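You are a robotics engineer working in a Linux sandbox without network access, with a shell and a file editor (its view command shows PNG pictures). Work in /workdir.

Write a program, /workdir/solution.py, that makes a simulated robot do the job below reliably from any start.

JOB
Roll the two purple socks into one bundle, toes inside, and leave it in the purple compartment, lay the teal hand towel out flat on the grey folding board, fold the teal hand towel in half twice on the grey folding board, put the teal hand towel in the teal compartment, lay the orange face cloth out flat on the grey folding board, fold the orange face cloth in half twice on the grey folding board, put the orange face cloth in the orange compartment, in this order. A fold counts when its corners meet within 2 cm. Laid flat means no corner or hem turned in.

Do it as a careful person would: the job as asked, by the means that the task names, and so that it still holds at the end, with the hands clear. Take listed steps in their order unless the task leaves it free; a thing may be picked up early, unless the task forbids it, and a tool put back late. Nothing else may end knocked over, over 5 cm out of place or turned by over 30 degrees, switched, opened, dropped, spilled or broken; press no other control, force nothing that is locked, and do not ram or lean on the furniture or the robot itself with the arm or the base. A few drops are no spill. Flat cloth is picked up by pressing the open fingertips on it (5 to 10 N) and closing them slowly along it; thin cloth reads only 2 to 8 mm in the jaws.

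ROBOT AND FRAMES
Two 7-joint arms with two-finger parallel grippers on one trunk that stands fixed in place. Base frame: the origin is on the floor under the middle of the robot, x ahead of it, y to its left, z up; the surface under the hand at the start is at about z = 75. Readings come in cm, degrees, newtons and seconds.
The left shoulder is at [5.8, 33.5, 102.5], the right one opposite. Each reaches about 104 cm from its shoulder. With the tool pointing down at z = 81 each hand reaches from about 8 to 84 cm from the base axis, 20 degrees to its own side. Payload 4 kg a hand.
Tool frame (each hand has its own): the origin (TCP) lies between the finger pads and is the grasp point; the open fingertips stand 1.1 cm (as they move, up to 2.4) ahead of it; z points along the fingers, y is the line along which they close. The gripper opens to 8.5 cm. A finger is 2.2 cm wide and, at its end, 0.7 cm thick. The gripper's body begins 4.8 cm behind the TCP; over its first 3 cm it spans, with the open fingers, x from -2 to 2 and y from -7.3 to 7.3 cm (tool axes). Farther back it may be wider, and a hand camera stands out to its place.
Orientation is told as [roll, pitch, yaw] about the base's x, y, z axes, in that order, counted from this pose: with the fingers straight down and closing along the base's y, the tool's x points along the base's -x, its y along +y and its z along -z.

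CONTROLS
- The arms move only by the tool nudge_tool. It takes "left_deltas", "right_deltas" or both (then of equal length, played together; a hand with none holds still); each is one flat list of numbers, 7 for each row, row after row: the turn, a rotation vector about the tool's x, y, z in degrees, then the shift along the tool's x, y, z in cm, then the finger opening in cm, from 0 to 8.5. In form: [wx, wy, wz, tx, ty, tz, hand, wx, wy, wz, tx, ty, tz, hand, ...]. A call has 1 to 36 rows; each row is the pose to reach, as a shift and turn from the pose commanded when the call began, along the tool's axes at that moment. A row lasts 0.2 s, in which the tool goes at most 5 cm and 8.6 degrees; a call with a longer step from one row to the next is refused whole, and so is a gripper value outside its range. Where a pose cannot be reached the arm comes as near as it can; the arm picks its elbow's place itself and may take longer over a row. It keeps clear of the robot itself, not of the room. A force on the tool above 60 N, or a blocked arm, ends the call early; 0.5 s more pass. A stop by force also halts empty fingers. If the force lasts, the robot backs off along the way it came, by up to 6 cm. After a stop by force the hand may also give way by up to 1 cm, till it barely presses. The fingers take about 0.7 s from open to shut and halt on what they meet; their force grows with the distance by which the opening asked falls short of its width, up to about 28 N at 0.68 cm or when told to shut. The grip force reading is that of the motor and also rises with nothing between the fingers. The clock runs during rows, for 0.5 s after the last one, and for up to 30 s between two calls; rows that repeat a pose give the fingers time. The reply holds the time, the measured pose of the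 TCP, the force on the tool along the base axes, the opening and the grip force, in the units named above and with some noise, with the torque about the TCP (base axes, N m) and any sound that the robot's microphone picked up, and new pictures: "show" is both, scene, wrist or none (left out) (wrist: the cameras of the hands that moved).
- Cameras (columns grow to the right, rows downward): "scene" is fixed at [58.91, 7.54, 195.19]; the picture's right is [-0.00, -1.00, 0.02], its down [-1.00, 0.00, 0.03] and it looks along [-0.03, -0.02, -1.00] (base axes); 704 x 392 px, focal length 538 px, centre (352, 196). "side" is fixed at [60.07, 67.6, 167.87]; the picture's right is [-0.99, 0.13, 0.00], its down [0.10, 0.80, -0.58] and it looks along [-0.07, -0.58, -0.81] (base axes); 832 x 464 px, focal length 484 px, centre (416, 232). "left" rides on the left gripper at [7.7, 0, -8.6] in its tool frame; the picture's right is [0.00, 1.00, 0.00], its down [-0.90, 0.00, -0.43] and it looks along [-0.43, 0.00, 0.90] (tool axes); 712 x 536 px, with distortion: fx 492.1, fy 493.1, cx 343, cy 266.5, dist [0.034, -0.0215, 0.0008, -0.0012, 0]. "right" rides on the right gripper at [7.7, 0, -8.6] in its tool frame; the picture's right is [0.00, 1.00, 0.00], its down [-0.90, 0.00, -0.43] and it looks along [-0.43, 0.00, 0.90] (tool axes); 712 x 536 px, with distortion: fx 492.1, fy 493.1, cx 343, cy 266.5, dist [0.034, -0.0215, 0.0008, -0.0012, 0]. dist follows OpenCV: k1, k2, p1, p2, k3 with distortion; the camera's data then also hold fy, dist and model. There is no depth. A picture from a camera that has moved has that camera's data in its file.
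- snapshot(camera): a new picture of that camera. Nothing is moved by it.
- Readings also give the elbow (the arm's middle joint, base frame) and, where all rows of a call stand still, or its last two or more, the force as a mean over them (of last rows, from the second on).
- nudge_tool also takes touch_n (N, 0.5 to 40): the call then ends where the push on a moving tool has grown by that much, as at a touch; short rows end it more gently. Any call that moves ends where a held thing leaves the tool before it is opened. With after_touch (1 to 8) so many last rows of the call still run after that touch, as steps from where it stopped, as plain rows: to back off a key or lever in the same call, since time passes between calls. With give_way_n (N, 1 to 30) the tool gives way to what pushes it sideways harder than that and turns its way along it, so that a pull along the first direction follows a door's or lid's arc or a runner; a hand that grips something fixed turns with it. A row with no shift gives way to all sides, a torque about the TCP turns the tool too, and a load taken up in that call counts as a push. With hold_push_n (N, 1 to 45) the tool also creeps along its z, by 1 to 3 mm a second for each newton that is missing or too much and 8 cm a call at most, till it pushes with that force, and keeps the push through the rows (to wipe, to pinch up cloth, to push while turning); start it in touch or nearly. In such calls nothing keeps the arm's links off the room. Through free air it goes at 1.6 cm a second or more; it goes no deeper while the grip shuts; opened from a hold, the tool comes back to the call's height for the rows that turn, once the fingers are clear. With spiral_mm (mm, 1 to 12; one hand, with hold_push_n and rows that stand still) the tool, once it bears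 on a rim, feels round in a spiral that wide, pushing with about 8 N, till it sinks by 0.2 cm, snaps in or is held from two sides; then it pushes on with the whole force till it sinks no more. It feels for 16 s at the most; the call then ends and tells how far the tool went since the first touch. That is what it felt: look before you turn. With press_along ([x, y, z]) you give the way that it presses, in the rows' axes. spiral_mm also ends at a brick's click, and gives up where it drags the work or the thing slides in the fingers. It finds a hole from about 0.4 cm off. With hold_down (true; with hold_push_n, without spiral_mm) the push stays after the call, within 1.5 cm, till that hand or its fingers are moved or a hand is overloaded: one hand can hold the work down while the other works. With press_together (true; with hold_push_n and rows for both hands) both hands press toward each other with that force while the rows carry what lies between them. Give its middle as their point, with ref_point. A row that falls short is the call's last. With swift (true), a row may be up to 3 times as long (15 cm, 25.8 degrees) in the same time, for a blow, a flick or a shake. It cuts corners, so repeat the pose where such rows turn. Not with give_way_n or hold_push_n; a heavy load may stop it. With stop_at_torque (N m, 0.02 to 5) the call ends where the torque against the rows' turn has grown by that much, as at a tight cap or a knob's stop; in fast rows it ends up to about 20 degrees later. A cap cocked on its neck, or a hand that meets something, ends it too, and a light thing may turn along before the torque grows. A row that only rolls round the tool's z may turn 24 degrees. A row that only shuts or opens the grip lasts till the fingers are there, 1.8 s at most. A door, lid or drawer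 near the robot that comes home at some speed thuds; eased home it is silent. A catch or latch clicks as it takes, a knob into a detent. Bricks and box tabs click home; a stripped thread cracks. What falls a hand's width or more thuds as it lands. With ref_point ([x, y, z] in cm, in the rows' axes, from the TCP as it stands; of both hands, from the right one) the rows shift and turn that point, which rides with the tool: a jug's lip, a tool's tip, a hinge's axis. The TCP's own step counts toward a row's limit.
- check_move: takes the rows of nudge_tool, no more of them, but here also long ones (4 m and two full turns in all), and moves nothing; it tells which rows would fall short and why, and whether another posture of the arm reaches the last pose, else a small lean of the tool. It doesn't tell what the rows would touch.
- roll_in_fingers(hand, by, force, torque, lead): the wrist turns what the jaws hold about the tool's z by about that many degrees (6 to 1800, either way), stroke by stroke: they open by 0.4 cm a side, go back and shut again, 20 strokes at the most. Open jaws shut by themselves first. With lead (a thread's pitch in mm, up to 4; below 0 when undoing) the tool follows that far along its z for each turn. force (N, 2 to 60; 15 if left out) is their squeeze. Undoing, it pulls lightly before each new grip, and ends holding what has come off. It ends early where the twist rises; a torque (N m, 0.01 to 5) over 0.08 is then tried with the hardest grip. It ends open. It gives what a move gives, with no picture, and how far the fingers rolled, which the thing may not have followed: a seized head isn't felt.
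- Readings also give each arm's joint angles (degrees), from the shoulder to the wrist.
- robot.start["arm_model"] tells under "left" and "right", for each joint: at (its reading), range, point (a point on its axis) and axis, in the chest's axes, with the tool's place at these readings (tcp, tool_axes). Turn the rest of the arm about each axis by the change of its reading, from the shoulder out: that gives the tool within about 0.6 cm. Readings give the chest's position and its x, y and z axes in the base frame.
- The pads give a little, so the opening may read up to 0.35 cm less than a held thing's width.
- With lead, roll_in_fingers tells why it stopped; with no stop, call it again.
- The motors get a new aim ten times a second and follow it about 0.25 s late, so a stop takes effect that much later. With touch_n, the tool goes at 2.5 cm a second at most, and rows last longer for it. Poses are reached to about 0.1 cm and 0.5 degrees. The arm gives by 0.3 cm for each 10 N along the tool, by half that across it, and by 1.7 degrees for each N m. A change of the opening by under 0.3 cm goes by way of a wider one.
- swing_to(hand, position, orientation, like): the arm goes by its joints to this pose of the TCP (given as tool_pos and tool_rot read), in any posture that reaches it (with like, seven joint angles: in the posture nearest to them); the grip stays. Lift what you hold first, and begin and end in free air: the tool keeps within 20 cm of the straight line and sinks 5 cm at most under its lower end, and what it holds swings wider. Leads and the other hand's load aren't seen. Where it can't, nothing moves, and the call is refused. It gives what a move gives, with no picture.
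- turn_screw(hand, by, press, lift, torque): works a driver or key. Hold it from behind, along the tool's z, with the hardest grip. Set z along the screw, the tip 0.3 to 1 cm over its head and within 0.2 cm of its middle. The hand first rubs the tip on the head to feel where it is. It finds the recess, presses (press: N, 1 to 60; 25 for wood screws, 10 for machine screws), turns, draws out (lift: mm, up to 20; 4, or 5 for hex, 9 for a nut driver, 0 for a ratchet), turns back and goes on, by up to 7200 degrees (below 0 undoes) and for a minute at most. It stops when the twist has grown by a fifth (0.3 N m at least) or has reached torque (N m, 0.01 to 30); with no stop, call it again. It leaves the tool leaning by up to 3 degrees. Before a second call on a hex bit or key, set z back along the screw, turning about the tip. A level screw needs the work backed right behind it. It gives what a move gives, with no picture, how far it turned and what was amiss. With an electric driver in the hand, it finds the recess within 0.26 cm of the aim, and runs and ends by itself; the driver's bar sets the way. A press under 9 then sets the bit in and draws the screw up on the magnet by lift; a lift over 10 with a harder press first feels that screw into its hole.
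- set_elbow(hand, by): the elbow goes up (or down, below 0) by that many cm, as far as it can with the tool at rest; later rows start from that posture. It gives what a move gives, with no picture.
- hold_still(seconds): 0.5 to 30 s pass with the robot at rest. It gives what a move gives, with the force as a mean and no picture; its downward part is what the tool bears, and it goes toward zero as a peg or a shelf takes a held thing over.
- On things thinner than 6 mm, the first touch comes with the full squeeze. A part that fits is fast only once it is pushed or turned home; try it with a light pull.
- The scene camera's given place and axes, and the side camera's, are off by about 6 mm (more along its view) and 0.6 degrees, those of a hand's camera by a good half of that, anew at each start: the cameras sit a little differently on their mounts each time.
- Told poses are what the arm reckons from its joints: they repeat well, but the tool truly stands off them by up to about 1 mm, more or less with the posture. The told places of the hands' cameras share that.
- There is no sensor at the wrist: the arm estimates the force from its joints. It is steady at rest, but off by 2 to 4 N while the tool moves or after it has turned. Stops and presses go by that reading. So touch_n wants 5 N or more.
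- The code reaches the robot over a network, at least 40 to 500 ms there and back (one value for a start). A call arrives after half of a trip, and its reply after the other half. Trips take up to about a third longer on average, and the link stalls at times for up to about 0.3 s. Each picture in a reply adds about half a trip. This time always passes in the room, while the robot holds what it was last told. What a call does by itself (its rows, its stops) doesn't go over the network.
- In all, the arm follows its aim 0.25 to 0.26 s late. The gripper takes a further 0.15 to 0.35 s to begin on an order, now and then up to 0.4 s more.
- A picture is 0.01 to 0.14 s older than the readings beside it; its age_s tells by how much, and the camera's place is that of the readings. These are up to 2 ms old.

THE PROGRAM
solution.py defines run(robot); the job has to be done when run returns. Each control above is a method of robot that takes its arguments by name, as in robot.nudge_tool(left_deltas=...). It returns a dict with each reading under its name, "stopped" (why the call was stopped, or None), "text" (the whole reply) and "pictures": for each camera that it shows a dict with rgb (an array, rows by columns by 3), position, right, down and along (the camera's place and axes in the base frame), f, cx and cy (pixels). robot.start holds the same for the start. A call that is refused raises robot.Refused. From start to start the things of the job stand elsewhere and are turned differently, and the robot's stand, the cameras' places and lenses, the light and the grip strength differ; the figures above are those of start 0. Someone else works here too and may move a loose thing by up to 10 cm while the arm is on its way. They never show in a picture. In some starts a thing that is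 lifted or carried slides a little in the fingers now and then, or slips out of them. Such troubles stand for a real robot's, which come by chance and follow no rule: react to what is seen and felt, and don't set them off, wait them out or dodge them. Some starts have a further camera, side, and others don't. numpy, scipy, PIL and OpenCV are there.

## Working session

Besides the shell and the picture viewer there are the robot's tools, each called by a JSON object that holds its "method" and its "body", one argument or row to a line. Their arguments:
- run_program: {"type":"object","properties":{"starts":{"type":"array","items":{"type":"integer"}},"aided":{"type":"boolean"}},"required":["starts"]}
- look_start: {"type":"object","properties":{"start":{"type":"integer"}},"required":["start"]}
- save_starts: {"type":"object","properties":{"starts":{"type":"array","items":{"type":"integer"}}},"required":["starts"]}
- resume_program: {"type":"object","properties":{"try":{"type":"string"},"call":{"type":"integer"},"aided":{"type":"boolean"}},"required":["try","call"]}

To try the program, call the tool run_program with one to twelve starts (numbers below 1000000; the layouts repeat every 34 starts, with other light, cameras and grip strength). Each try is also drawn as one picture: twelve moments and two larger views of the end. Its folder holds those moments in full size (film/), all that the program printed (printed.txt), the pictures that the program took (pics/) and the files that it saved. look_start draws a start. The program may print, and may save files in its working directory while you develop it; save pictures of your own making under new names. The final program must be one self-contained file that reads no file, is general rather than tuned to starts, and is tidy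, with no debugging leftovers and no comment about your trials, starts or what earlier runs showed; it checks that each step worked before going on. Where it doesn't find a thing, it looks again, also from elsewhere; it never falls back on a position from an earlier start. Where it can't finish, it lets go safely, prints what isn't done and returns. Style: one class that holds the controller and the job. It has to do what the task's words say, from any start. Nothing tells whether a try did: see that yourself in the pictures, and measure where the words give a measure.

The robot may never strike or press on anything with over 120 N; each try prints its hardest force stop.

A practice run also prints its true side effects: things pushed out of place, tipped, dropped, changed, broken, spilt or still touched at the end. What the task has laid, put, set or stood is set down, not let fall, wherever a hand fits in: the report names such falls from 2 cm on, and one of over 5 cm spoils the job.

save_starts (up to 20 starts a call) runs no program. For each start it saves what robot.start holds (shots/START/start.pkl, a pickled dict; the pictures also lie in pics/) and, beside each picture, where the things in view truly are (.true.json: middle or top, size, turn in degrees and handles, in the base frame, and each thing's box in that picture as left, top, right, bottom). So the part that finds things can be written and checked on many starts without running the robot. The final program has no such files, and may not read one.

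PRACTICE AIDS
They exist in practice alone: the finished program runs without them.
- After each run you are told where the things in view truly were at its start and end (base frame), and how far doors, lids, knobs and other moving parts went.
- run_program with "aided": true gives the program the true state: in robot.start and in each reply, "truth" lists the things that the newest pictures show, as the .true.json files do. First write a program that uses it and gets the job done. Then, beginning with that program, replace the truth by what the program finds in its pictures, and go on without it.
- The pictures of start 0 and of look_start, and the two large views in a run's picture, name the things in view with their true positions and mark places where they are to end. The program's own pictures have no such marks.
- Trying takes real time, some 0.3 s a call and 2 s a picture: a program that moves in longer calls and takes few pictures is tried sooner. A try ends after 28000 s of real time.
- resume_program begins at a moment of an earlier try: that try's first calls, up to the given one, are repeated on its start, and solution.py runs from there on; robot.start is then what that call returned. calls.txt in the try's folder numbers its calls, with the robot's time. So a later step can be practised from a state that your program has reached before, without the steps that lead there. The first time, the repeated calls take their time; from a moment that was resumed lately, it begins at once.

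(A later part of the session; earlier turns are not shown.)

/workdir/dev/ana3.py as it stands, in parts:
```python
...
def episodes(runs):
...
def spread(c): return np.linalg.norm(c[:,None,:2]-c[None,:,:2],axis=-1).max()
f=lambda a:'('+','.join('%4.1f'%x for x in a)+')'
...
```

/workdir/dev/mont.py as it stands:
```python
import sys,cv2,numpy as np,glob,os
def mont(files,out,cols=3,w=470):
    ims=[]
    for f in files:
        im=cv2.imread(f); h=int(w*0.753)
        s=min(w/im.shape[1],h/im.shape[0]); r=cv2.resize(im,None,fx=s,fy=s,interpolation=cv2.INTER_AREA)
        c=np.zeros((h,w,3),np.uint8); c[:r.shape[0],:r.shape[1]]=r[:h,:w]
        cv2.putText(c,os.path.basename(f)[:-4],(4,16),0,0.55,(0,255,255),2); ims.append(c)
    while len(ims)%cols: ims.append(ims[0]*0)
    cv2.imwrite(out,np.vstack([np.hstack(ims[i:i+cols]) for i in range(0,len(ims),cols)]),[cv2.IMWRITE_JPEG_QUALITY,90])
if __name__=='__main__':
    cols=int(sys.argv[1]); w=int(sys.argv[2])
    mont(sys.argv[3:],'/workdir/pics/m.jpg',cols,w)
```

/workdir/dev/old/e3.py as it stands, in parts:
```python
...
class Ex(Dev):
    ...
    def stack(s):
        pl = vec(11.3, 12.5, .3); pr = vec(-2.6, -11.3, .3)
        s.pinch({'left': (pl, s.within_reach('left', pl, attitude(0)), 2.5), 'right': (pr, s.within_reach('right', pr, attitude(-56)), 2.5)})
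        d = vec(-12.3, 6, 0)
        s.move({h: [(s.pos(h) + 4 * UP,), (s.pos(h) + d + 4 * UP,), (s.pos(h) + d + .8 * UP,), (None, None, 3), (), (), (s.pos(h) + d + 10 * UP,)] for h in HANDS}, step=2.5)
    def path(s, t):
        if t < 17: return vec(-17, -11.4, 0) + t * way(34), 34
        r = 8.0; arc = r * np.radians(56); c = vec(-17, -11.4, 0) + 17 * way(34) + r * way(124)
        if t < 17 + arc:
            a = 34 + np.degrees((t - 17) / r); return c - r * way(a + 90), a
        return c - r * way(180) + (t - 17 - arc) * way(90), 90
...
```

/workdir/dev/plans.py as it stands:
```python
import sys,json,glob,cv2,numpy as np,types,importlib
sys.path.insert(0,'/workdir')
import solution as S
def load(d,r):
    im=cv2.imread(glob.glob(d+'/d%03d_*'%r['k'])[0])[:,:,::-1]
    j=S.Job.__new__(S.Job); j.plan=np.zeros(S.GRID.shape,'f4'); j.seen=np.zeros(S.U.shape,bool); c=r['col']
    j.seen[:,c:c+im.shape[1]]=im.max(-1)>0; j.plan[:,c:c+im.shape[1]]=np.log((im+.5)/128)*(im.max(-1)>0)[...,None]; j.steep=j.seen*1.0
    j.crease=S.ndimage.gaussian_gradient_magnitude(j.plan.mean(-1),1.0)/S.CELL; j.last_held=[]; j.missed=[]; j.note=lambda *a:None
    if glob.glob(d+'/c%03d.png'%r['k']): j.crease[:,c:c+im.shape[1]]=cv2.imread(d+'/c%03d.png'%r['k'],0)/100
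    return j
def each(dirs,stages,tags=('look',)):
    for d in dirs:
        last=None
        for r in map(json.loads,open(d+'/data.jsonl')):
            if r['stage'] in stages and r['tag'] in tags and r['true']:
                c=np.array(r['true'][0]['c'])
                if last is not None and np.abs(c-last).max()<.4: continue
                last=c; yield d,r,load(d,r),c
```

View /workdir/pics/m.jpg

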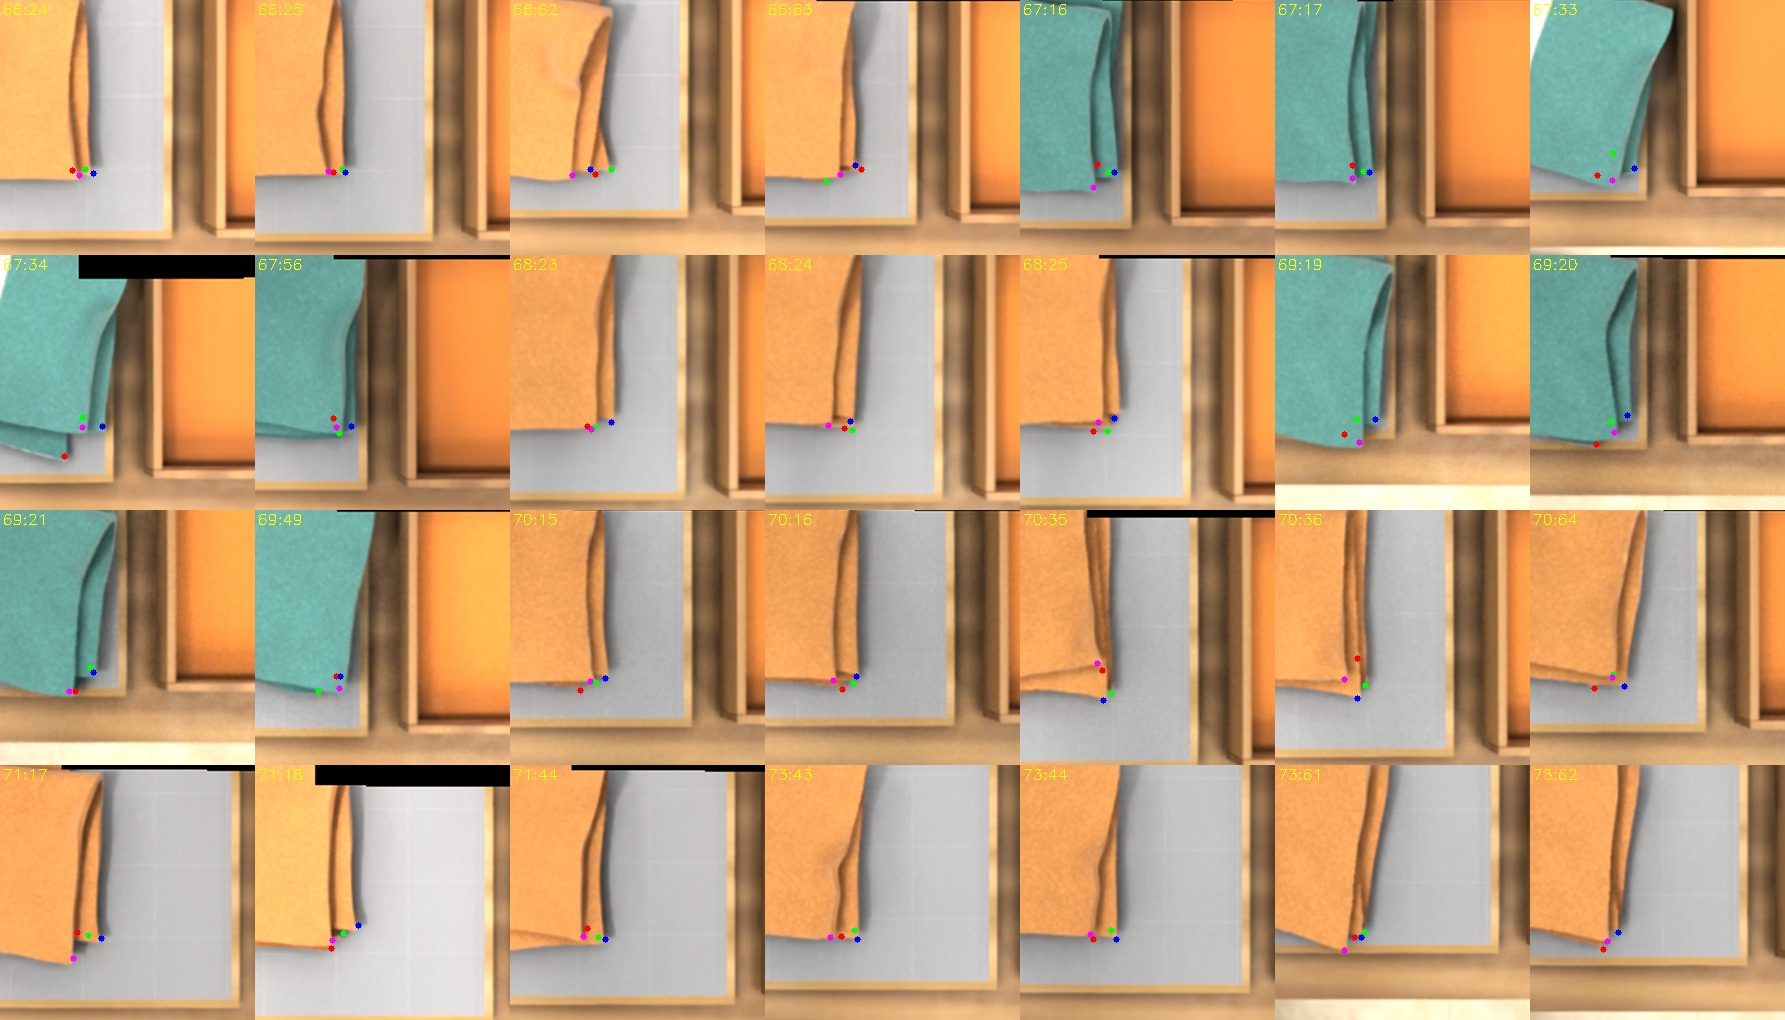

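```bash
cd /workdir/dev; cat > ana9.py <<'E'
import sys,json,glob,numpy as np
from ana3 import episodes,spread,f
rows=[]
for d,E in episodes(sys.argv[1:]):
    name=d[-2:]+E[0]['what'][0]; T=[x for x in E if x['stage']=='stow']
    for i,x in enumerate(T):
        if x['tag']!='before': continue
        S=[]
        for y in T[i+1:]:
            if y['tag']=='before': break
            S.append(y)
        t={y['tag']:y for y in S}; W=x['W']; h='right'
        if 'after' not in t or 'put' not in t: continue
        p=np.array(x['packet']); dg=p[1]-p[0]; dg/=np.linalg.norm(dg); n=p[1]-p[2]; n/=np.linalg.norm(n); out=(dg+n)/np.linalg.norm(dg+n); side=np.cross([0,0,1],out)
        def loc(tag,tw=0):
            c=t[tag]['c']-np.array(t[tag]['tips'][h]); R=np.array([[np.cos(tw),-np.sin(tw),0],[np.sin(tw),np.cos(tw),0],[0,0,1]]); return ''.join(f(q) for q in np.stack([c@(R@out),c@(R@side),c[:,2]],1))
        hung=int((t['hanging']['c'][:,2]>t['hanging']['tips'][h][2]-4).sum()); tw=np.radians(t['goal']['twist'])
        if hung<4 and W['kind']=='end': continue
        R=np.array([[np.cos(tw),-np.sin(tw),0],[np.sin(tw),np.cos(tw),0],[0,0,1]]); b=x['c']-x['c'].mean(0); a=t['after']['c']-t['after']['c'].mean(0)
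        dd=np.stack([a@(R@out)-b@out,a@(R@side)-b@side],1)
        rows.append((W['kind'],W['depth'],W['tilt'],'h%.1f w%.1f'%(W['height'],W['open']),name+'%03d'%x['k'],'z%.2f o%.1f'%(t['pinched']['tips'][h][2],t['pinched']['opening'][h]),'P',loc('pinched'),'D',''.join(f(q) for q in dd) if hung==4 else 'miss','%.1f>%.1f'%(spread(x['c']),spread(t['after']['c'])),'top %.1f'%t['after']['c'][:,2].max()))
for r in sorted(rows,key=lambda r:str(r[:4])): print(*r)
E
python3 ana9.py 013
```

```text
A 3.2 -25 h1.0 w4.5 67t034 z0.25 o1.5 P ( 3.1, 0.1, 2.1)( 2.0, 0.5, 0.6)( 2.5, 2.1, 0.7)( 2.2, 0.8, 3.8) D (-0.2, 0.8)(-0.3,-0.7)( 0.2,-0.8)( 0.3, 0.8) 3.2>2.1 top 1.9
A 3.2 -25 h1.0 w4.5 70o042 z0.09 o1.4 P ( 2.6,-0.2, 1.2)( 3.2, 2.0, 2.4)( 4.1,-0.3, 3.9)( 2.1,-1.0, 3.7) D ( 0.3, 0.0)( 0.1, 0.7)(-0.1,-0.5)(-0.2,-0.2) 3.6>4.5 top 4.3
A 3.2 -25 h1.0 w8.5 71o052 z0.38 o1.8 P ( 3.9,-0.4, 0.8)( 4.4, 0.7, 0.9)( 4.7, 1.3, 1.6)( 3.8, 1.0, 3.9) D (-0.1, 0.1)( 0.1,-0.6)(-0.1,-0.2)( 0.1, 0.8) 1.5>1.4 top 3.6
A 3.2 -25 h2.0 w4.5 70o036 z0.60 o2.1 P ( 2.5, 0.2, 0.1)( 3.1, 1.3, 2.3)( 3.7,-0.2, 3.1)( 2.0,-0.1, 4.4) D ( 0.7,-0.9)(-0.2, 1.2)(-0.3, 0.3)(-0.2,-0.7) 2.7>3.0 top 6.1
A 3.2 -25 h2.0 w8.5 67t037 z0.21 o1.3 P ( 3.3, 0.1, 1.2)( 2.1,-0.3, 2.1)( 3.5, 1.4, 1.8)( 2.9, 1.5, 2.4) D ( 0.0,-1.1)( 0.1, 0.1)(-0.1, 0.5)(-0.1, 0.5) 2.1>3.6 top 2.8
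A 3.2 -25 h2.0 w8.5 69t049 z-0.02 o2.7 P ( 1.9,-0.9, 1.3)( 1.7,-0.3, 1.0)( 2.0, 0.6, 1.9)( 2.6, 0.3, 3.3) D ( 0.3, 0.4)( 0.1,-0.0)( 0.0,-0.3)(-0.5,-0.1) 1.8>1.2 top 2.0
A 3.2 0 h1.0 w4.5 77t020 z0.06 o1.4 P ( 1.0,-0.5, 0.8)( 2.8, 0.8, 3.1)( 2.5, 1.2, 2.9)( 3.5, 0.2, 5.6) D (-0.0, 0.1)(-0.1,-0.3)(-0.1,-0.3)( 0.3, 0.5) 4.2>4.2 top 5.0
A 3.2 0 h2.0 w8.5 78o034 z0.86 o1.6 P ( 3.6,-1.1,-0.0)( 3.9, 0.7, 1.9)( 3.4,-0.3, 2.3)( 3.3,-0.4, 3.2) D (-1.7, 2.8)( 0.6,-0.6)( 0.3,-1.1)( 0.8,-1.2) 2.0>3.5 top 3.7
A 4.4 -25 h1.0 w4.5 74t015 z0.89 o1.6 P ( 4.1,-1.7, 0.8)( 3.6,-0.1, 1.6)( 3.9, 0.8, 1.9)( 4.4,-0.5, 2.7) D miss 2.7>21.8 top 4.0
A 4.4 -25 h1.0 w4.5 76o049 z0.36 o1.6 P ( 1.9, 0.2,-0.2)( 4.1,-0.1, 1.1)( 5.0, 0.3, 1.3)( 3.5,-1.7, 2.4) D (-0.2, 0.1)( 0.2,-0.0)( 0.2, 0.2)(-0.2,-0.3) 3.9>4.3 top 3.7
A 4.4 -25 h1.0 w8.5 78o015 z0.95 o1.4 P ( 5.0,-1.7,-0.4)( 4.7, 0.2, 0.9)( 4.9,-0.4, 2.2)( 3.7,-1.1, 2.7) D miss 1.4>15.1 top 3.0
A 4.4 -25 h2.0 w4.5 69t052 z0.53 o2.0 P ( 4.7, 0.1, 0.4)( 4.4, 0.5,-0.0)( 4.5, 1.5, 0.9)( 4.1, 1.7, 2.4) D (-0.1,-0.5)(-0.1,-0.7)( 0.1,-0.3)( 0.0, 1.5) 1.2>2.7 top 1.3
A 4.4 -25 h2.0 w4.5 73o062 z1.07 o1.5 P ( 5.7,-0.3,-0.7)( 4.6, 1.7, 1.0)( 4.0, 1.9, 1.4)( 4.6,-0.1, 2.9) D miss 1.6>15.1 top 3.0
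A 4.4 -25 h2.0 w8.5 71o055 z0.21 o2.0 P ( 4.1,-0.2, 2.5)( 4.6, 0.7, 3.3)( 4.3, 2.1, 2.3)( 3.3, 1.6, 4.3) D (-0.1,-0.2)(-0.1,-0.4)( 0.1, 0.2)( 0.1, 0.4) 1.4>1.8 top 3.2
A 4.4 0 h1.0 w4.5 75t016 z0.97 o1.2 P ( 5.4,-0.4,-0.3)( 4.8, 0.8, 2.0)( 4.1, 1.7, 2.2)( 4.9,-0.4, 2.9) D miss 1.5>23.0 top 1.5
A 4.4 0 h1.0 w4.5 77t017 z1.01 o1.8 P ( 4.1,-2.8, 0.3)( 4.3,-0.0, 0.9)( 4.5, 0.4, 1.3)( 4.7,-0.4, 2.1) D (-1.4,-0.6)( 0.3, 0.1)( 0.3, 0.0)( 0.8, 0.5) 3.2>4.2 top 4.2
A 4.4 0 h2.0 w4.5 68o025 z0.96 o2.3 P ( 4.9,-0.9, 0.5)( 4.5,-0.8, 2.6)( 4.4, 0.7, 2.6)( 4.0,-0.3, 3.1) D ( 0.3, 0.6)( 0.0, 0.2)(-0.1,-0.3)(-0.2,-0.6) 1.7>1.5 top 5.1
A 4.4 0 h2.0 w4.5 71o049 z0.96 o1.9 P ( 4.3,-0.2,-0.5)( 5.1, 0.1, 0.7)( 5.5, 0.1, 1.6)( 3.7,-0.5, 2.7) D ( 0.1,-0.4)( 0.1,-0.0)( 0.1, 0.1)(-0.4, 0.3) 1.4>1.5 top 3.3
diag 5.4 0 h1.6 w4.5 78o037 z1.38 o0.8 P ( 3.1, 1.3,-0.9)( 0.4, 0.6,-0.2)( 0.5,-0.6, 1.2)( 0.4,-0.6, 1.8) D miss 3.5>6.1 top 1.8
diag 5.4 0 h2.6 w4.5 66o063 z1.01 o1.0 P ( 0.4,-1.4, 0.1)( 0.4, 0.9,-0.1)( 0.5, 0.8, 1.1)( 0.7,-0.4, 2.5) D (-0.3,-0.2)(-0.0, 0.0)( 0.4, 0.0)(-0.0, 0.1) 2.4>2.7 top 2.0
diag 5.4 20 h1.6 w4.5 75t035 z1.01 o0.8 P ( 4.7,-0.8,-0.1)( 0.3, 0.8, 0.5)( 0.7, 1.5, 2.3)( 1.0, 0.3, 4.7) D miss 1.9>21.4 top 1.4
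diag 6.4 0 h1.6 w4.5 71o060 z1.23 o3.2 P ( 1.3,-0.9,-0.1)( 1.2,-0.1, 0.7)( 1.0, 1.0,-0.4)( 1.4, 0.6, 2.4) D ( 0.4,-0.3)(-0.1, 0.3)( 0.0, 0.4)(-0.2,-0.3) 1.8>2.4 top 1.9
diag 6.4 0 h2.6 w4.5 76o017 z1.01 o0.9 P ( 0.3, 0.4, 0.3)( 0.4, 0.9, 0.5)( 0.5, 0.9, 1.1)( 0.4,-0.8, 4.2) D (-0.8,-0.2)( 0.3, 0.3)( 0.0, 0.1)( 0.5,-0.2) 2.3>2.5 top 1.8
diag 6.4 20 h2.6 w4.5 71o044 z0.89 o0.9 P ( 0.5, 0.4,-0.3)( 0.5, 0.4, 1.1)( 0.5, 0.8, 1.9)( 0.6,-0.1, 2.3) D (-0.1,-0.0)(-0.1, 0.2)(-0.1,-0.0)( 0.4,-0.2) 1.5>1.4 top 2.0
end 5.4 0 h1.6 w4.5 67t017 z1.34 o0.9 P ( 1.9,-1.0,-0.0)( 2.5,-0.7, 0.1)( 1.3,-0.5, 4.1)( 2.1,-2.4, 3.7) D (-9.6,-1.4)( 2.8, 0.9)( 3.2, 0.6)( 3.6,-0.0) 1.2>14.1 top 1.0
end 5.4 0 h2.6 w4.5 70o046 z1.33 o1.0 P ( 0.2, 1.0,-1.1)( 0.6, 0.9,-0.8)( 1.8,-2.1, 3.0)( 0.8,-1.6, 1.9) D (-0.4, 0.6)(-0.2,-0.3)( 0.4,-0.1)( 0.2,-0.1) 4.3>4.0 top 2.4
end 5.4 20 h1.6 w4.5 66o025 z1.09 o1.1 P ( 1.4,-0.6,-0.3)( 1.3,-0.7, 0.8)( 1.6,-0.8, 1.6)( 1.3,-1.2, 3.8) D (-0.9, 1.7)( 0.4,-0.3)( 0.2,-0.4)( 0.3,-1.0) 1.1>3.0 top 1.9
end 5.4 20 h1.6 w4.5 76o044 z1.31 o1.0 P ( 2.6,-1.6, 0.6)( 2.8,-1.0, 1.7)( 3.0,-1.6, 2.0)( 1.2,-2.2, 3.9) D (-1.9,-0.3)( 0.2, 0.6)( 0.5,-0.1)( 1.2,-0.2) 1.8>3.9 top 2.3
```

```bash
cd /workdir/dev; ls ../runs/013_start71/ | grep stow | head -30; python3 mont.py 4 480 $(ls ../runs/013_start71/d*stowpinched_right* ../runs/013_start71/d*stowput_right* ../runs/013_start78/d03*stowp*_right* | sort | head -12)
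```

```text
d019_stowpinched_right.jpg
d020_stowput_right.jpg
d021_stowat.png
d045_stowpinched_right.jpg
d046_stowhanging_scene.jpg
d047_stowhanging_right.jpg
d048_stowput_right.jpg
d049_stowat.png
d050_stowpinched_right.jpg
d051_stowput_right.jpg
d052_stowat.png
d053_stowpinched_right.jpg
d054_stowput_right.jpg
d055_stowat.png
d056_stowpinched_right.jpg
d057_stowhanging_scene.jpg
d058_stowhanging_right.jpg
d059_stowput_right.jpg
d060_stowat.png
d061_stowpinched_right.jpg
d062_stowput_right.jpg
d063_stowat.png
```

View /workdir/pics/m.jpg

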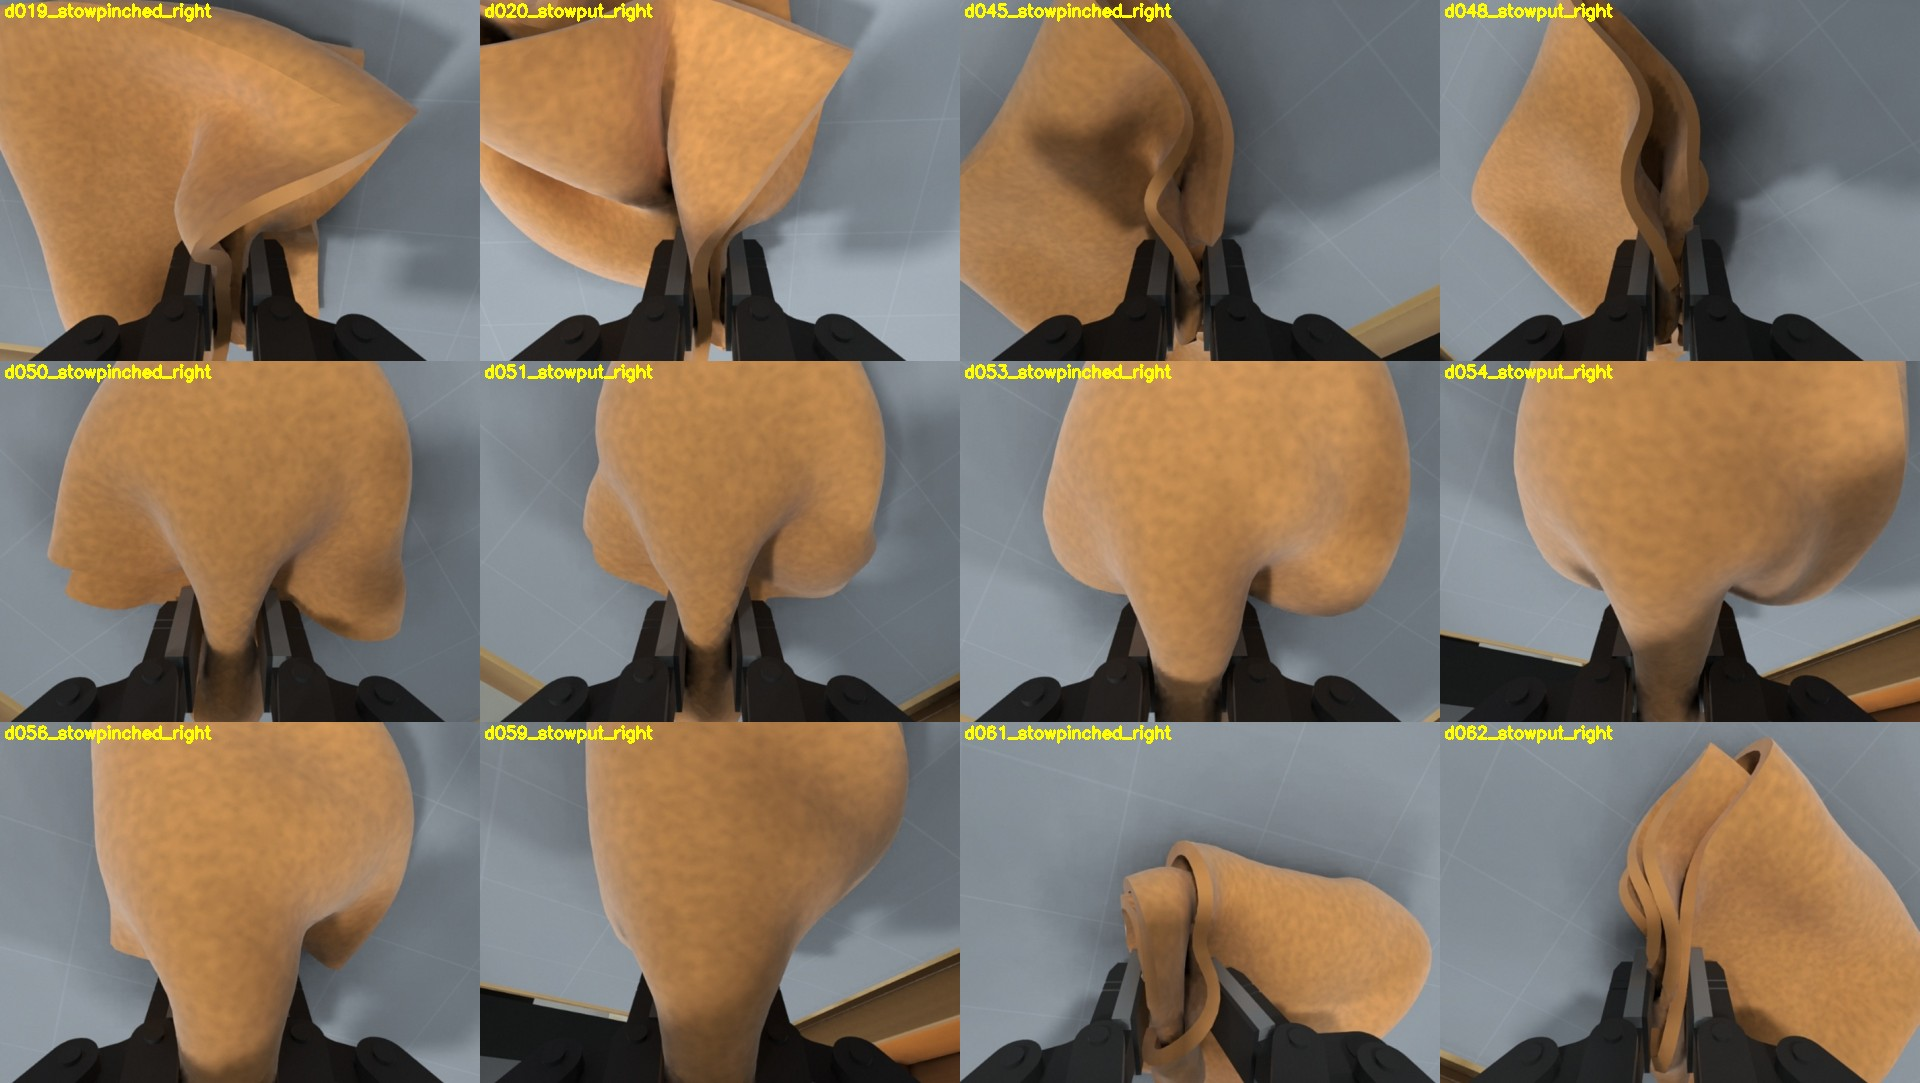

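```bash
cd /workdir/dev; cat > ana10.py <<'E'
import sys,json,glob,numpy as np
from ana3 import episodes,spread,f
R=[]
for d,E in episodes(sys.argv[1:]):
    name=d[-2:]+E[0]['what'][0]+'%03d'%E[0]['k']; P=E[1]['P']
    T=[x for x in E if x['stage']=='f2']; pi=[x for x in T if x['tag']=='pinched']; pu=[x for x in T if x['tag']=='put']; af=[x for x in T if x['tag']=='at']
    if not(pi and pu and af): continue
    b=[x for x in E if x['stage']=='f1'][-1]['c']; pi,pu,af=pi[-1],pu[0],af[0]; h='left'
    if not pi['opening'][h]<3: continue
    n=b[0]-b[3]; n[2]=0; n/=np.linalg.norm(n); a=np.cross([0,0,1],n)
    L=lambda q:np.array([q@a,-q@n])
    g=np.array(pi['tips'][h]); q=np.array(pu['tips'][h])
    o4,o3=L(b[3]-g),L(b[2]-g); e4,e3=L(af['c'][3]-q),L(af['c'][2]-q)
    r4=e4-o4*[1,-1]; r3=e3-o3*[1,-1]; R.append(np.r_[r4,r3])
    print(name,P['second']['aside'],'yaw %3.0f'%(np.degrees(np.arctan2(n[1],n[0]))+90),'off4',f(o4),'off3',f(o3),'res4',f(r4),'res3',f(r3),'L1 moved',f(L(af['c'][0]-b[0])),'L2',f(L(af['c'][1]-b[1])),'goal',f(L(q-b[0])),'o%.2f'%pu['opening'][h], 'put4',f(L(pu['c'][3]-q)),'z%.1f'%af['c'][3,2])
print(np.mean(R,0),np.std(R,0))
E
python3 ana10.py 013
```

```text
66o018 3.0 yaw   0 off4 (-3.0, 3.6) off3 (-3.6, 2.9) res4 (-0.2, 0.3) res3 ( 0.5,-1.3) L1 moved (-0.0,-0.1) L2 (-0.3,-0.3) goal ( 2.9, 2.7) o0.68 put4 (-2.9, 1.1) z2.3
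66o055 3.0 yaw  -4 off4 (-3.0, 3.4) off3 (-3.2, 1.8) res4 (-0.4, 2.0) res3 ( 0.3,-0.8) L1 moved ( 0.0, 0.0) L2 (-0.1,-0.0) goal ( 3.2, 2.9) o0.52 put4 (-2.2, 0.1) z2.4
67t010 4.5 yaw   2 off4 (-5.2, 3.8) off3 (-4.7, 3.0) res4 (-0.0, 1.8) res3 ( 0.5,-0.4) L1 moved (-0.1, 0.0) L2 (-0.3, 0.0) goal ( 3.6, 2.3) o0.48 put4 (-4.5,-1.4) z1.6
67t026 4.5 yaw  -5 off4 (-5.1, 3.1) off3 (-4.4, 2.3) res4 (-0.2, 0.7) res3 ( 0.0,-1.5) L1 moved (-0.1,-0.0) L2 (-0.1,-0.1) goal ( 5.0, 1.3) o0.59 put4 (-3.7, 2.7) z2.7
67t050 4.5 yaw   2 off4 (-4.8, 3.5) off3 (-4.7, 2.5) res4 (-0.0, 0.7) res3 (-0.0,-1.3) L1 moved (-0.0,-0.1) L2 (-0.9,-0.2) goal ( 4.2, 2.5) o0.63 put4 (-3.9, 2.3) z2.7
68o017 4.5 yaw   1 off4 (-4.7, 3.6) off3 (-5.0, 2.6) res4 (-0.3, 0.8) res3 ( 0.5,-1.5) L1 moved (-0.1, 0.0) L2 (-0.2,-0.1) goal ( 4.7, 2.4) o0.75 put4 (-3.9, 2.1) z2.6
69t011 4.5 yaw  -2 off4 (-5.5, 3.4) off3 (-4.5, 2.5) res4 ( 0.2, 0.2) res3 ( 0.8,-1.7) L1 moved (-0.2,-0.0) L2 (-0.1,-0.0) goal ( 4.6, 2.1) o0.72 put4 (-3.1,-2.2) z1.6
69t042 4.5 yaw  -1 off4 (-4.8, 3.4) off3 (-3.9, 2.2) res4 ( 0.0, 0.5) res3 ( 0.0,-0.7) L1 moved (-0.1,-0.0) L2 ( 0.1,-0.1) goal ( 4.8, 1.4) o0.60 put4 (-3.9, 2.1) z2.5
70o008 3.0 yaw  -1 off4 (-3.8, 3.3) off3 (-3.4, 2.7) res4 ( 0.7, 0.2) res3 ( 0.6,-1.4) L1 moved ( 0.0,-0.1) L2 (-0.2,-0.1) goal ( 3.6, 2.3) o0.76 put4 (-2.8, 1.5) z2.1
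70o029 3.0 yaw   1 off4 (-1.3, 3.8) off3 (-3.3, 2.9) res4 ( 0.3, 0.9) res3 (-0.2,-0.3) L1 moved ( 0.0, 0.0) L2 (-0.1, 0.0) goal ( 1.4, 3.2) o0.72 put4 (-0.2, 0.1) z3.1
70o058 4.5 yaw  -4 off4 (-4.4, 3.5) off3 (-5.3, 2.2) res4 ( 0.2, 0.4) res3 ( 0.6,-1.7) L1 moved (-0.0, 0.1) L2 ( 0.0,-0.2) goal ( 5.0, 2.0) o0.65 put4 (-2.1, 1.8) z2.8
71o008 4.5 yaw   2 off4 (-4.7, 3.5) off3 (-5.1, 3.0) res4 (-1.5, 1.1) res3 ( 0.2,-1.4) L1 moved ( 0.0, 0.0) L2 (-0.4,-0.1) goal ( 4.5, 2.8) o0.72 put4 (-3.8, 3.3) z1.9
71o039 3.0 yaw   2 off4 (-3.1, 3.4) off3 (-3.4, 2.7) res4 (-0.1, 0.7) res3 (-0.1,-1.5) L1 moved ( 0.1,-0.1) L2 (-0.5,-0.2) goal ( 2.8, 2.9) o0.64 put4 (-2.4, 1.5) z2.2
73o037 3.0 yaw  -2 off4 (-3.3, 3.3) off3 (-3.4, 2.3) res4 (-0.2, 1.4) res3 (-0.0,-1.4) L1 moved (-0.2,-0.2) L2 (-0.1,-0.2) goal ( 3.1, 2.5) o0.73 put4 (-2.4, 0.6) z3.4
73o053 3.0 yaw  -3 off4 (-3.6, 3.6) off3 (-3.2, 2.4) res4 (-0.7, 1.8) res3 (-0.1,-0.5) L1 moved ( 0.0,-0.1) L2 ( 0.1,-0.3) goal ( 3.3, 2.3) o0.63 put4 (-3.0, 0.5) z2.1
74t008 3.0 yaw  -2 off4 (-3.7, 3.6) off3 (-3.0, 2.6) res4 ( 0.2, 0.2) res3 ( 0.4,-1.4) L1 moved (-0.3,-0.1) L2 (-0.1,-0.0) goal ( 3.6, 1.6) o0.76 put4 (-3.5, 0.8) z2.4
74t034 3.0 yaw   1 off4 (-3.3, 3.6) off3 (-3.3, 2.4) res4 ( 0.1, 0.4) res3 (-0.1,-1.3) L1 moved (-0.1,-0.1) L2 (-0.2, 0.0) goal ( 3.5, 2.3) o0.71 put4 (-2.1, 1.5) z2.6
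75t009 3.0 yaw  -1 off4 (-4.0, 3.7) off3 (-3.7, 2.4) res4 ( 0.0, 0.6) res3 ( 0.5,-1.4) L1 moved (-0.2,-0.1) L2 (-0.3,-0.1) goal ( 2.8, 2.6) o0.59 put4 (-3.9, 0.5) z2.2
75t028 3.0 yaw  -3 off4 (-3.5, 3.4) off3 (-3.0, 2.4) res4 (-0.1, 0.4) res3 ( 0.1,-1.2) L1 moved ( 0.0, 0.0) L2 ( 0.0,-0.1) goal ( 3.9, 1.9) o0.63 put4 (-3.1, 1.1) z2.8
76o010 4.5 yaw  -1 off4 (-4.4, 3.6) off3 (-4.6, 2.5) res4 (-0.3, 0.7) res3 (-0.2,-1.7) L1 moved (-0.1,-0.0) L2 (-0.2,-0.5) goal ( 4.2, 2.5) o0.65 put4 (-2.3, 0.5) z2.4
76o037 4.5 yaw  -1 off4 (-4.1, 3.7) off3 (-4.8, 3.1) res4 ( 0.4, 0.9) res3 ( 0.8,-1.4) L1 moved ( 0.0,-0.1) L2 (-0.2,-0.0) goal ( 4.5, 2.7) o0.65 put4 (-2.8, 1.4) z3.5
77t008 4.5 yaw  -0 off4 (-5.3, 3.5) off3 (-4.3, 2.5) res4 (-0.3, 2.0) res3 ( 0.1,-0.5) L1 moved (-0.2,-0.1) L2 ( 0.0,-0.1) goal ( 5.2, 1.6) o0.65 put4 (-4.3,-1.2) z2.1
78o008 3.0 yaw   4 off4 (-2.8, 3.8) off3 (-3.4, 2.8) res4 ( 0.1, 1.1) res3 ( 1.0,-1.1) L1 moved ( 0.1,-0.0) L2 (-0.2,-0.2) goal ( 3.1, 2.6) o0.73 put4 (-1.7, 1.0) z2.3
78o027 3.0 yaw  -6 off4 (-3.1, 3.6) off3 (-3.7, 1.4) res4 ( 0.4, 0.9) res3 ( 0.5,-1.6) L1 moved ( 0.0, 0.0) L2 ( 0.0, 0.0) goal ( 3.8, 1.4) o0.65 put4 (-2.6,-0.2) z1.9
78o052 4.5 yaw  -3 off4 (-4.2, 3.7) off3 (-4.8, 2.3) res4 ( 0.3, 0.5) res3 ( 0.3,-1.3) L1 moved ( 0.0, 0.0) L2 (-0.1,-0.1) goal ( 4.6, 2.6) o0.68 put4 (-3.4, 1.3) z2.6
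[-0.   0.9  0.3 -1.2] [ 0.4  0.5  0.3  0.4]
```

```bash
cd /workdir/dev; cat t_top3.py; cat t_fake3.py; cat fake.py | head -50; python3 crop3.py 013 f1look 10 1 1 0 1; ls ../runs | sed 's/_.*//' | sort | uniq -c; nproc
```

```text
from plans import *
from solution import *
from ana3 import episodes,f
e1=[];e2=[]
for d,E in episodes(sys.argv[1:]):
    if d.endswith('60'): continue
    j=load(d,E[0]); flat=box(j.cloth(E[0]['what'])); b=E[0]['c']; name=d[-2:]+E[0]['what'][0]
    for r in E[1:]:
        if 'col' not in r or r['tag']!='look' or r['stage'] not in('f1','f2'): continue
        j=load(d,r); m=j.cloth(r['what']); c=r['c']*[1,1,0]; rim=outline(m)
        for k,ids in ((0,[3,2]),(1,[0,1])) if r['stage']=='f1' else ((0,[3,2,1,0]),):
            out=facing(flat,k); dg=unit(out.sum(0)); corner=rim[np.argmax(rim@dg)]; top=j.top_corner(m,corner,dg); T=c[ids]
            reach=[np.max(rim[np.linalg.norm(rim-corner,axis=1)<3.5]@o) for o in out]
            row=(name+'%03d'%r['k']+'lr'[k],'flat err',f(out@(flat[k]-T[0])),'top err',f(out@(top-T[-1])),'true top-base',f(out@(T[-1]-T[0])),'reach err',f(np.array(reach)-(T@out.T).max(0)),'z %.1f'%r['c'][ids[-1]][2])
            (e1 if r['stage']=='f1' else e2).append(np.r_[out@(flat[k]-T[0]),out@(top-T[-1]),np.array(reach)-(T@out.T).max(0)])
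            if r['stage']=='f2' or np.abs(e1[-1]).max()>.7: print(r['stage'],*row)
for e in e1,e2: print(len(e),np.round(np.median(e,0),2),np.round(np.percentile(np.abs(e-np.median(e,0)),[50,90],axis=0),2))
import sys,os; sys.path.insert(0,'/workdir/dev'); sys.path.insert(0,'/workdir')
os.makedirs('/tmp/t',exist_ok=True); os.chdir('/tmp/t')
from fake import *; import solution as S
r=Fake(int(sys.argv[1])); r.polys=[]
s=S.Full(r); s.limit=300; rng=s.rng=np.random.default_rng(int(sys.argv[2])); s.survey(); s.find_sorter()
col=sys.argv[3]; s.what=col; L=S.CLOTH_SIZE[col][0]; C={'teal':TEAL,'orange':ORANGE}[col]
K=np.array([(-14,L/2,0),(-14,-L/2,0),(10.5,-L/2,0),(10.5,L/2,0)]); cur=[K]
s.true=lambda:[dict(c=cur[0].tolist(),open=1,top=1)]
r.polys=[(C,rect(-1.75,0,24.5,L))]
def after(name,c,p):
    f=getattr(s,name)
    def g(*a,**k):
        x=f(*a,**k); cur[0]=c; r.polys=[(C,p)]; return x
    setattr(s,name,g)
after('fold_first',K[[0,1,1,0]]+[[0,0,0],[0,0,0],[1,0,0],[1,0,0]],rect(-8,0,12.5,L))
after('fold_second',K[[1,1,1,1]]+[[0,2.5,0],[0,0,0],[1,0,0],[0,0,0]],rect(-8,-L/4,12.5,L/2))
s.cycle(col,rng); print(s.state['clock'])
"""kinematic stand-in for the robot, to catch coding errors before a real try"""
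import sys,os; sys.path.insert(0,'/workdir/dev')
from truth import *
import cv2
from scipy.spatial.transform import Rotation as Rot
R0=np.diag([-1.,1,-1])
class Refused(Exception): pass
G=np.array([128,135,143.])
def col(a,b,l=0): return tuple(float(x) for x in np.clip((G+4)*np.exp([a+l,l,b+l])-4,0,255))
TEAL,ORANGE,PURPLE=col(-.42,-.05,-.08),col(.41,-.55,-.06),col(.21,.34,-.5)
def rect(u,v,a,b): return [(u-a/2,v-b/2),(u+a/2,v-b/2),(u+a/2,v+b/2),(u-a/2,v+b/2)]
BASE=[(col(.21,-.37),rect(0,0,38,44)),(col(0,0),rect(0,0,36,42)),(col(-.57,-.06,-.2),rect(7.6,-40.3,16.6,30.8)),(col(.52,-.78),rect(-9.6,-33.1,16.6,16.3)),(col(.3,.45,-.6),rect(-9.6,-48.8,16.6,13.9))]
SOCK=np.array([(-17,-11.4),(-12,-13),(5,-1.6),(5,21),(-3.3,21),(-3.3,2.8),(-16.6,-6.2)])
class Fake:
    Refused=Refused
    def __init__(s,i):
        s.start=start(i); T=truth(i); s.start['truth']=[t for k,v in T.items() for t in (v.values() if k=='purple sock' else [v])]
        s.st={k:v for k,v in s.start.items() if k!='pictures'}; s.b=T['grey folding boardT']; s.polys=[]; s.hook=None; s.lean=[]
    def pic(s,h):
        if h not in('left','right'): return s.start['pictures'][h]
        R=Rot.from_euler('xyz',s.st[h+'_tool_rot'],degrees=True).as_matrix()@R0; c=dict(s.start['pictures'][h]); c['dist']=np.zeros(5)
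        c['position']=np.array(s.st[h+'_tool_pos'])+R@[7.7,0,-8.6]; c['right']=R@[0,1,0]; c['down']=R@[-.9026,0,-.4305]; c['along']=R@[-.4305,0,.9026]
        T=np.full((800,1600,3),col(.28,-.38,-.4),'u1'); a=np.radians(s.b['yaw']+90); A=np.array([[np.cos(a),np.sin(a)],[-np.sin(a),np.cos(a)]])
        for k,P in BASE+s.polys: cv2.fillPoly(T,[np.round((np.array(P)[:,::-1]+(80,40))*10).astype('i4')],k)
        x,y=np.meshgrid((np.arange(712)-c['cx'])/c['f'],(np.arange(536)-c['cy'])/c['fy']); d=x[...,None]*c['right']+y[...,None]*c['down']+c['along']
        p=c['position']+[.2,-.2,0]; t=(76.2-p[2])/np.minimum(d[...,2],-1e-3); P=((p+t[...,None]*d)[...,:2]-s.b['top'][:2])@A.T
        c['rgb']=cv2.remap(T,((P[...,1]+80)*10).astype('f4'),((P[...,0]+40)*10).astype('f4'),1); return c
    def joints(s,h):
        R=Rot.from_euler('xyz',s.st[h+'_tool_rot'],degrees=True).as_matrix()@R0; g=1 if h=='left' else -1
        y=(np.degrees(np.arctan2(R[1,1],R[0,1]))-90)*g; s.st[h+'_joint angles']=[0,30,-20,80,0,70,150-((y+30)%360-30)]
    def swing_to(s,hand,position,orientation,like):
        s.st[hand+'_tool_pos']=position; s.st[hand+'_tool_rot']=orientation; s.joints(hand); return dict(s.st,text='',pictures={})
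    def nudge_tool(s,show=None,**a):
        hs=[h for h in('left','right') if h+'_deltas' in a]; stop=None
        assert len({len(a[h+'_deltas']) for h in hs})==1
        for h in hs:
            D=np.array(a[h+'_deltas']).reshape(-1,7); assert len(D)<=36 and np.isfinite(D).all()
            m=3 if a.get('swift') else 1; E=np.vstack([np.zeros(7),D]); Q=Rot.from_rotvec(E[:,:3],degrees=True)
            assert np.linalg.norm(np.diff(E[:,3:6],axis=0),axis=1).max()<=5*m and np.degrees((Q[:-1].inv()*Q[1:]).magnitude()).max()<=8.6*m
            if 'touch_n' in a: D=D[:max(1,len(D)*4//10)]; Q=Q[:len(D)+1]; stop='stopped in row %d'%len(D)
            R=Rot.from_euler('xyz',s.st[h+'_tool_rot'],degrees=True).as_matrix()@R0
            s.st[h+'_tool_pos']=(np.array(s.st[h+'_tool_pos'])+R@D[-1,3:6]).tolist(); s.st[h+'_tool_rot']=Rot.from_matrix(R@Q[-1].as_matrix()@R0).as_euler('xyz',degrees=True).tolist(); s.st[h+'_opening']=max(D[-1,6],.4); s.joints(h)
        s.st['clock']+=len(D)*.2+.8
        return dict(s.st,text='',stopped=stop,pictures={h:s.pic(h) for h in (hs if show else [])})
    def snapshot(s,camera): return dict(s.st,text='',pictures={camera:s.pic(camera)})
67
      1 003
      4 004
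      5 005
      6 006
     12 007
     12 008
      1 009
      1 010
     12 011
     12 012
     12 013
2
```

```bash
cd /workdir/dev; cat plans.py; python3 - <<'E'
import sys; sys.path.insert(0,'/workdir/dev')
from ana3 import *
import cv2,glob
ims=[]
for d,E in episodes(['013']):
    for r in E:
        if r['stage']=='f1' and r['tag']=='look':
            im=cv2.imread(glob.glob(d+'/d%03d_*'%r['k'])[0]); c=r['c']
            P=np.stack([(64-c[:,1])*10-r['col'],(24-c[:,0])*10],1)
            im=np.clip(im*1.3,0,255).astype('u1')
            for j in range(4): cv2.circle(im,tuple(P[j].astype(int).tolist()),2,[(0,0,255),(255,0,0),(255,0,0),(0,0,255)][j],-1)
            im=im[210:450,20:520].copy(); cv2.putText(im,d[-2:]+':%d'%r['k'],(2,14),0,.5,(0,255,255),1); ims.append(im)
ims=ims[3:67:4]
cv2.imwrite('/workdir/pics/m.jpg',np.vstack([np.hstack(ims[i:i+4]) for i in range(0,16,4)]),[1,92])
E
```

```text
import sys,json,glob,cv2,numpy as np,types,importlib
sys.path.insert(0,'/workdir')
import solution as S
def load(d,r):
    im=cv2.imread(glob.glob(d+'/d%03d_*'%r['k'])[0])[:,:,::-1]
    j=S.Job.__new__(S.Job); j.plan=np.zeros(S.GRID.shape,'f4'); j.seen=np.zeros(S.U.shape,bool); c=r['col']
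    j.seen[:,c:c+im.shape[1]]=im.max(-1)>0; j.plan[:,c:c+im.shape[1]]=np.log((im+.5)/128)*(im.max(-1)>0)[...,None]; j.steep=j.seen*1.0
    j.crease=S.ndimage.gaussian_gradient_magnitude(j.plan.mean(-1),1.0)/S.CELL; j.last_held=[]; j.missed=[]; j.note=lambda *a:None
    if glob.glob(d+'/c%03d.png'%r['k']): j.crease[:,c:c+im.shape[1]]=cv2.imread(d+'/c%03d.png'%r['k'],0)/100
    return j
def each(dirs,stages,tags=('look',)):
    for d in dirs:
        last=None
        for r in map(json.loads,open(d+'/data.jsonl')):
            if r['stage'] in stages and r['tag'] in tags and r['true']:
                c=np.array(r['true'][0]['c'])
                if last is not None and np.abs(c-last).max()<.4: continue
                last=c; yield d,r,load(d,r),c
```

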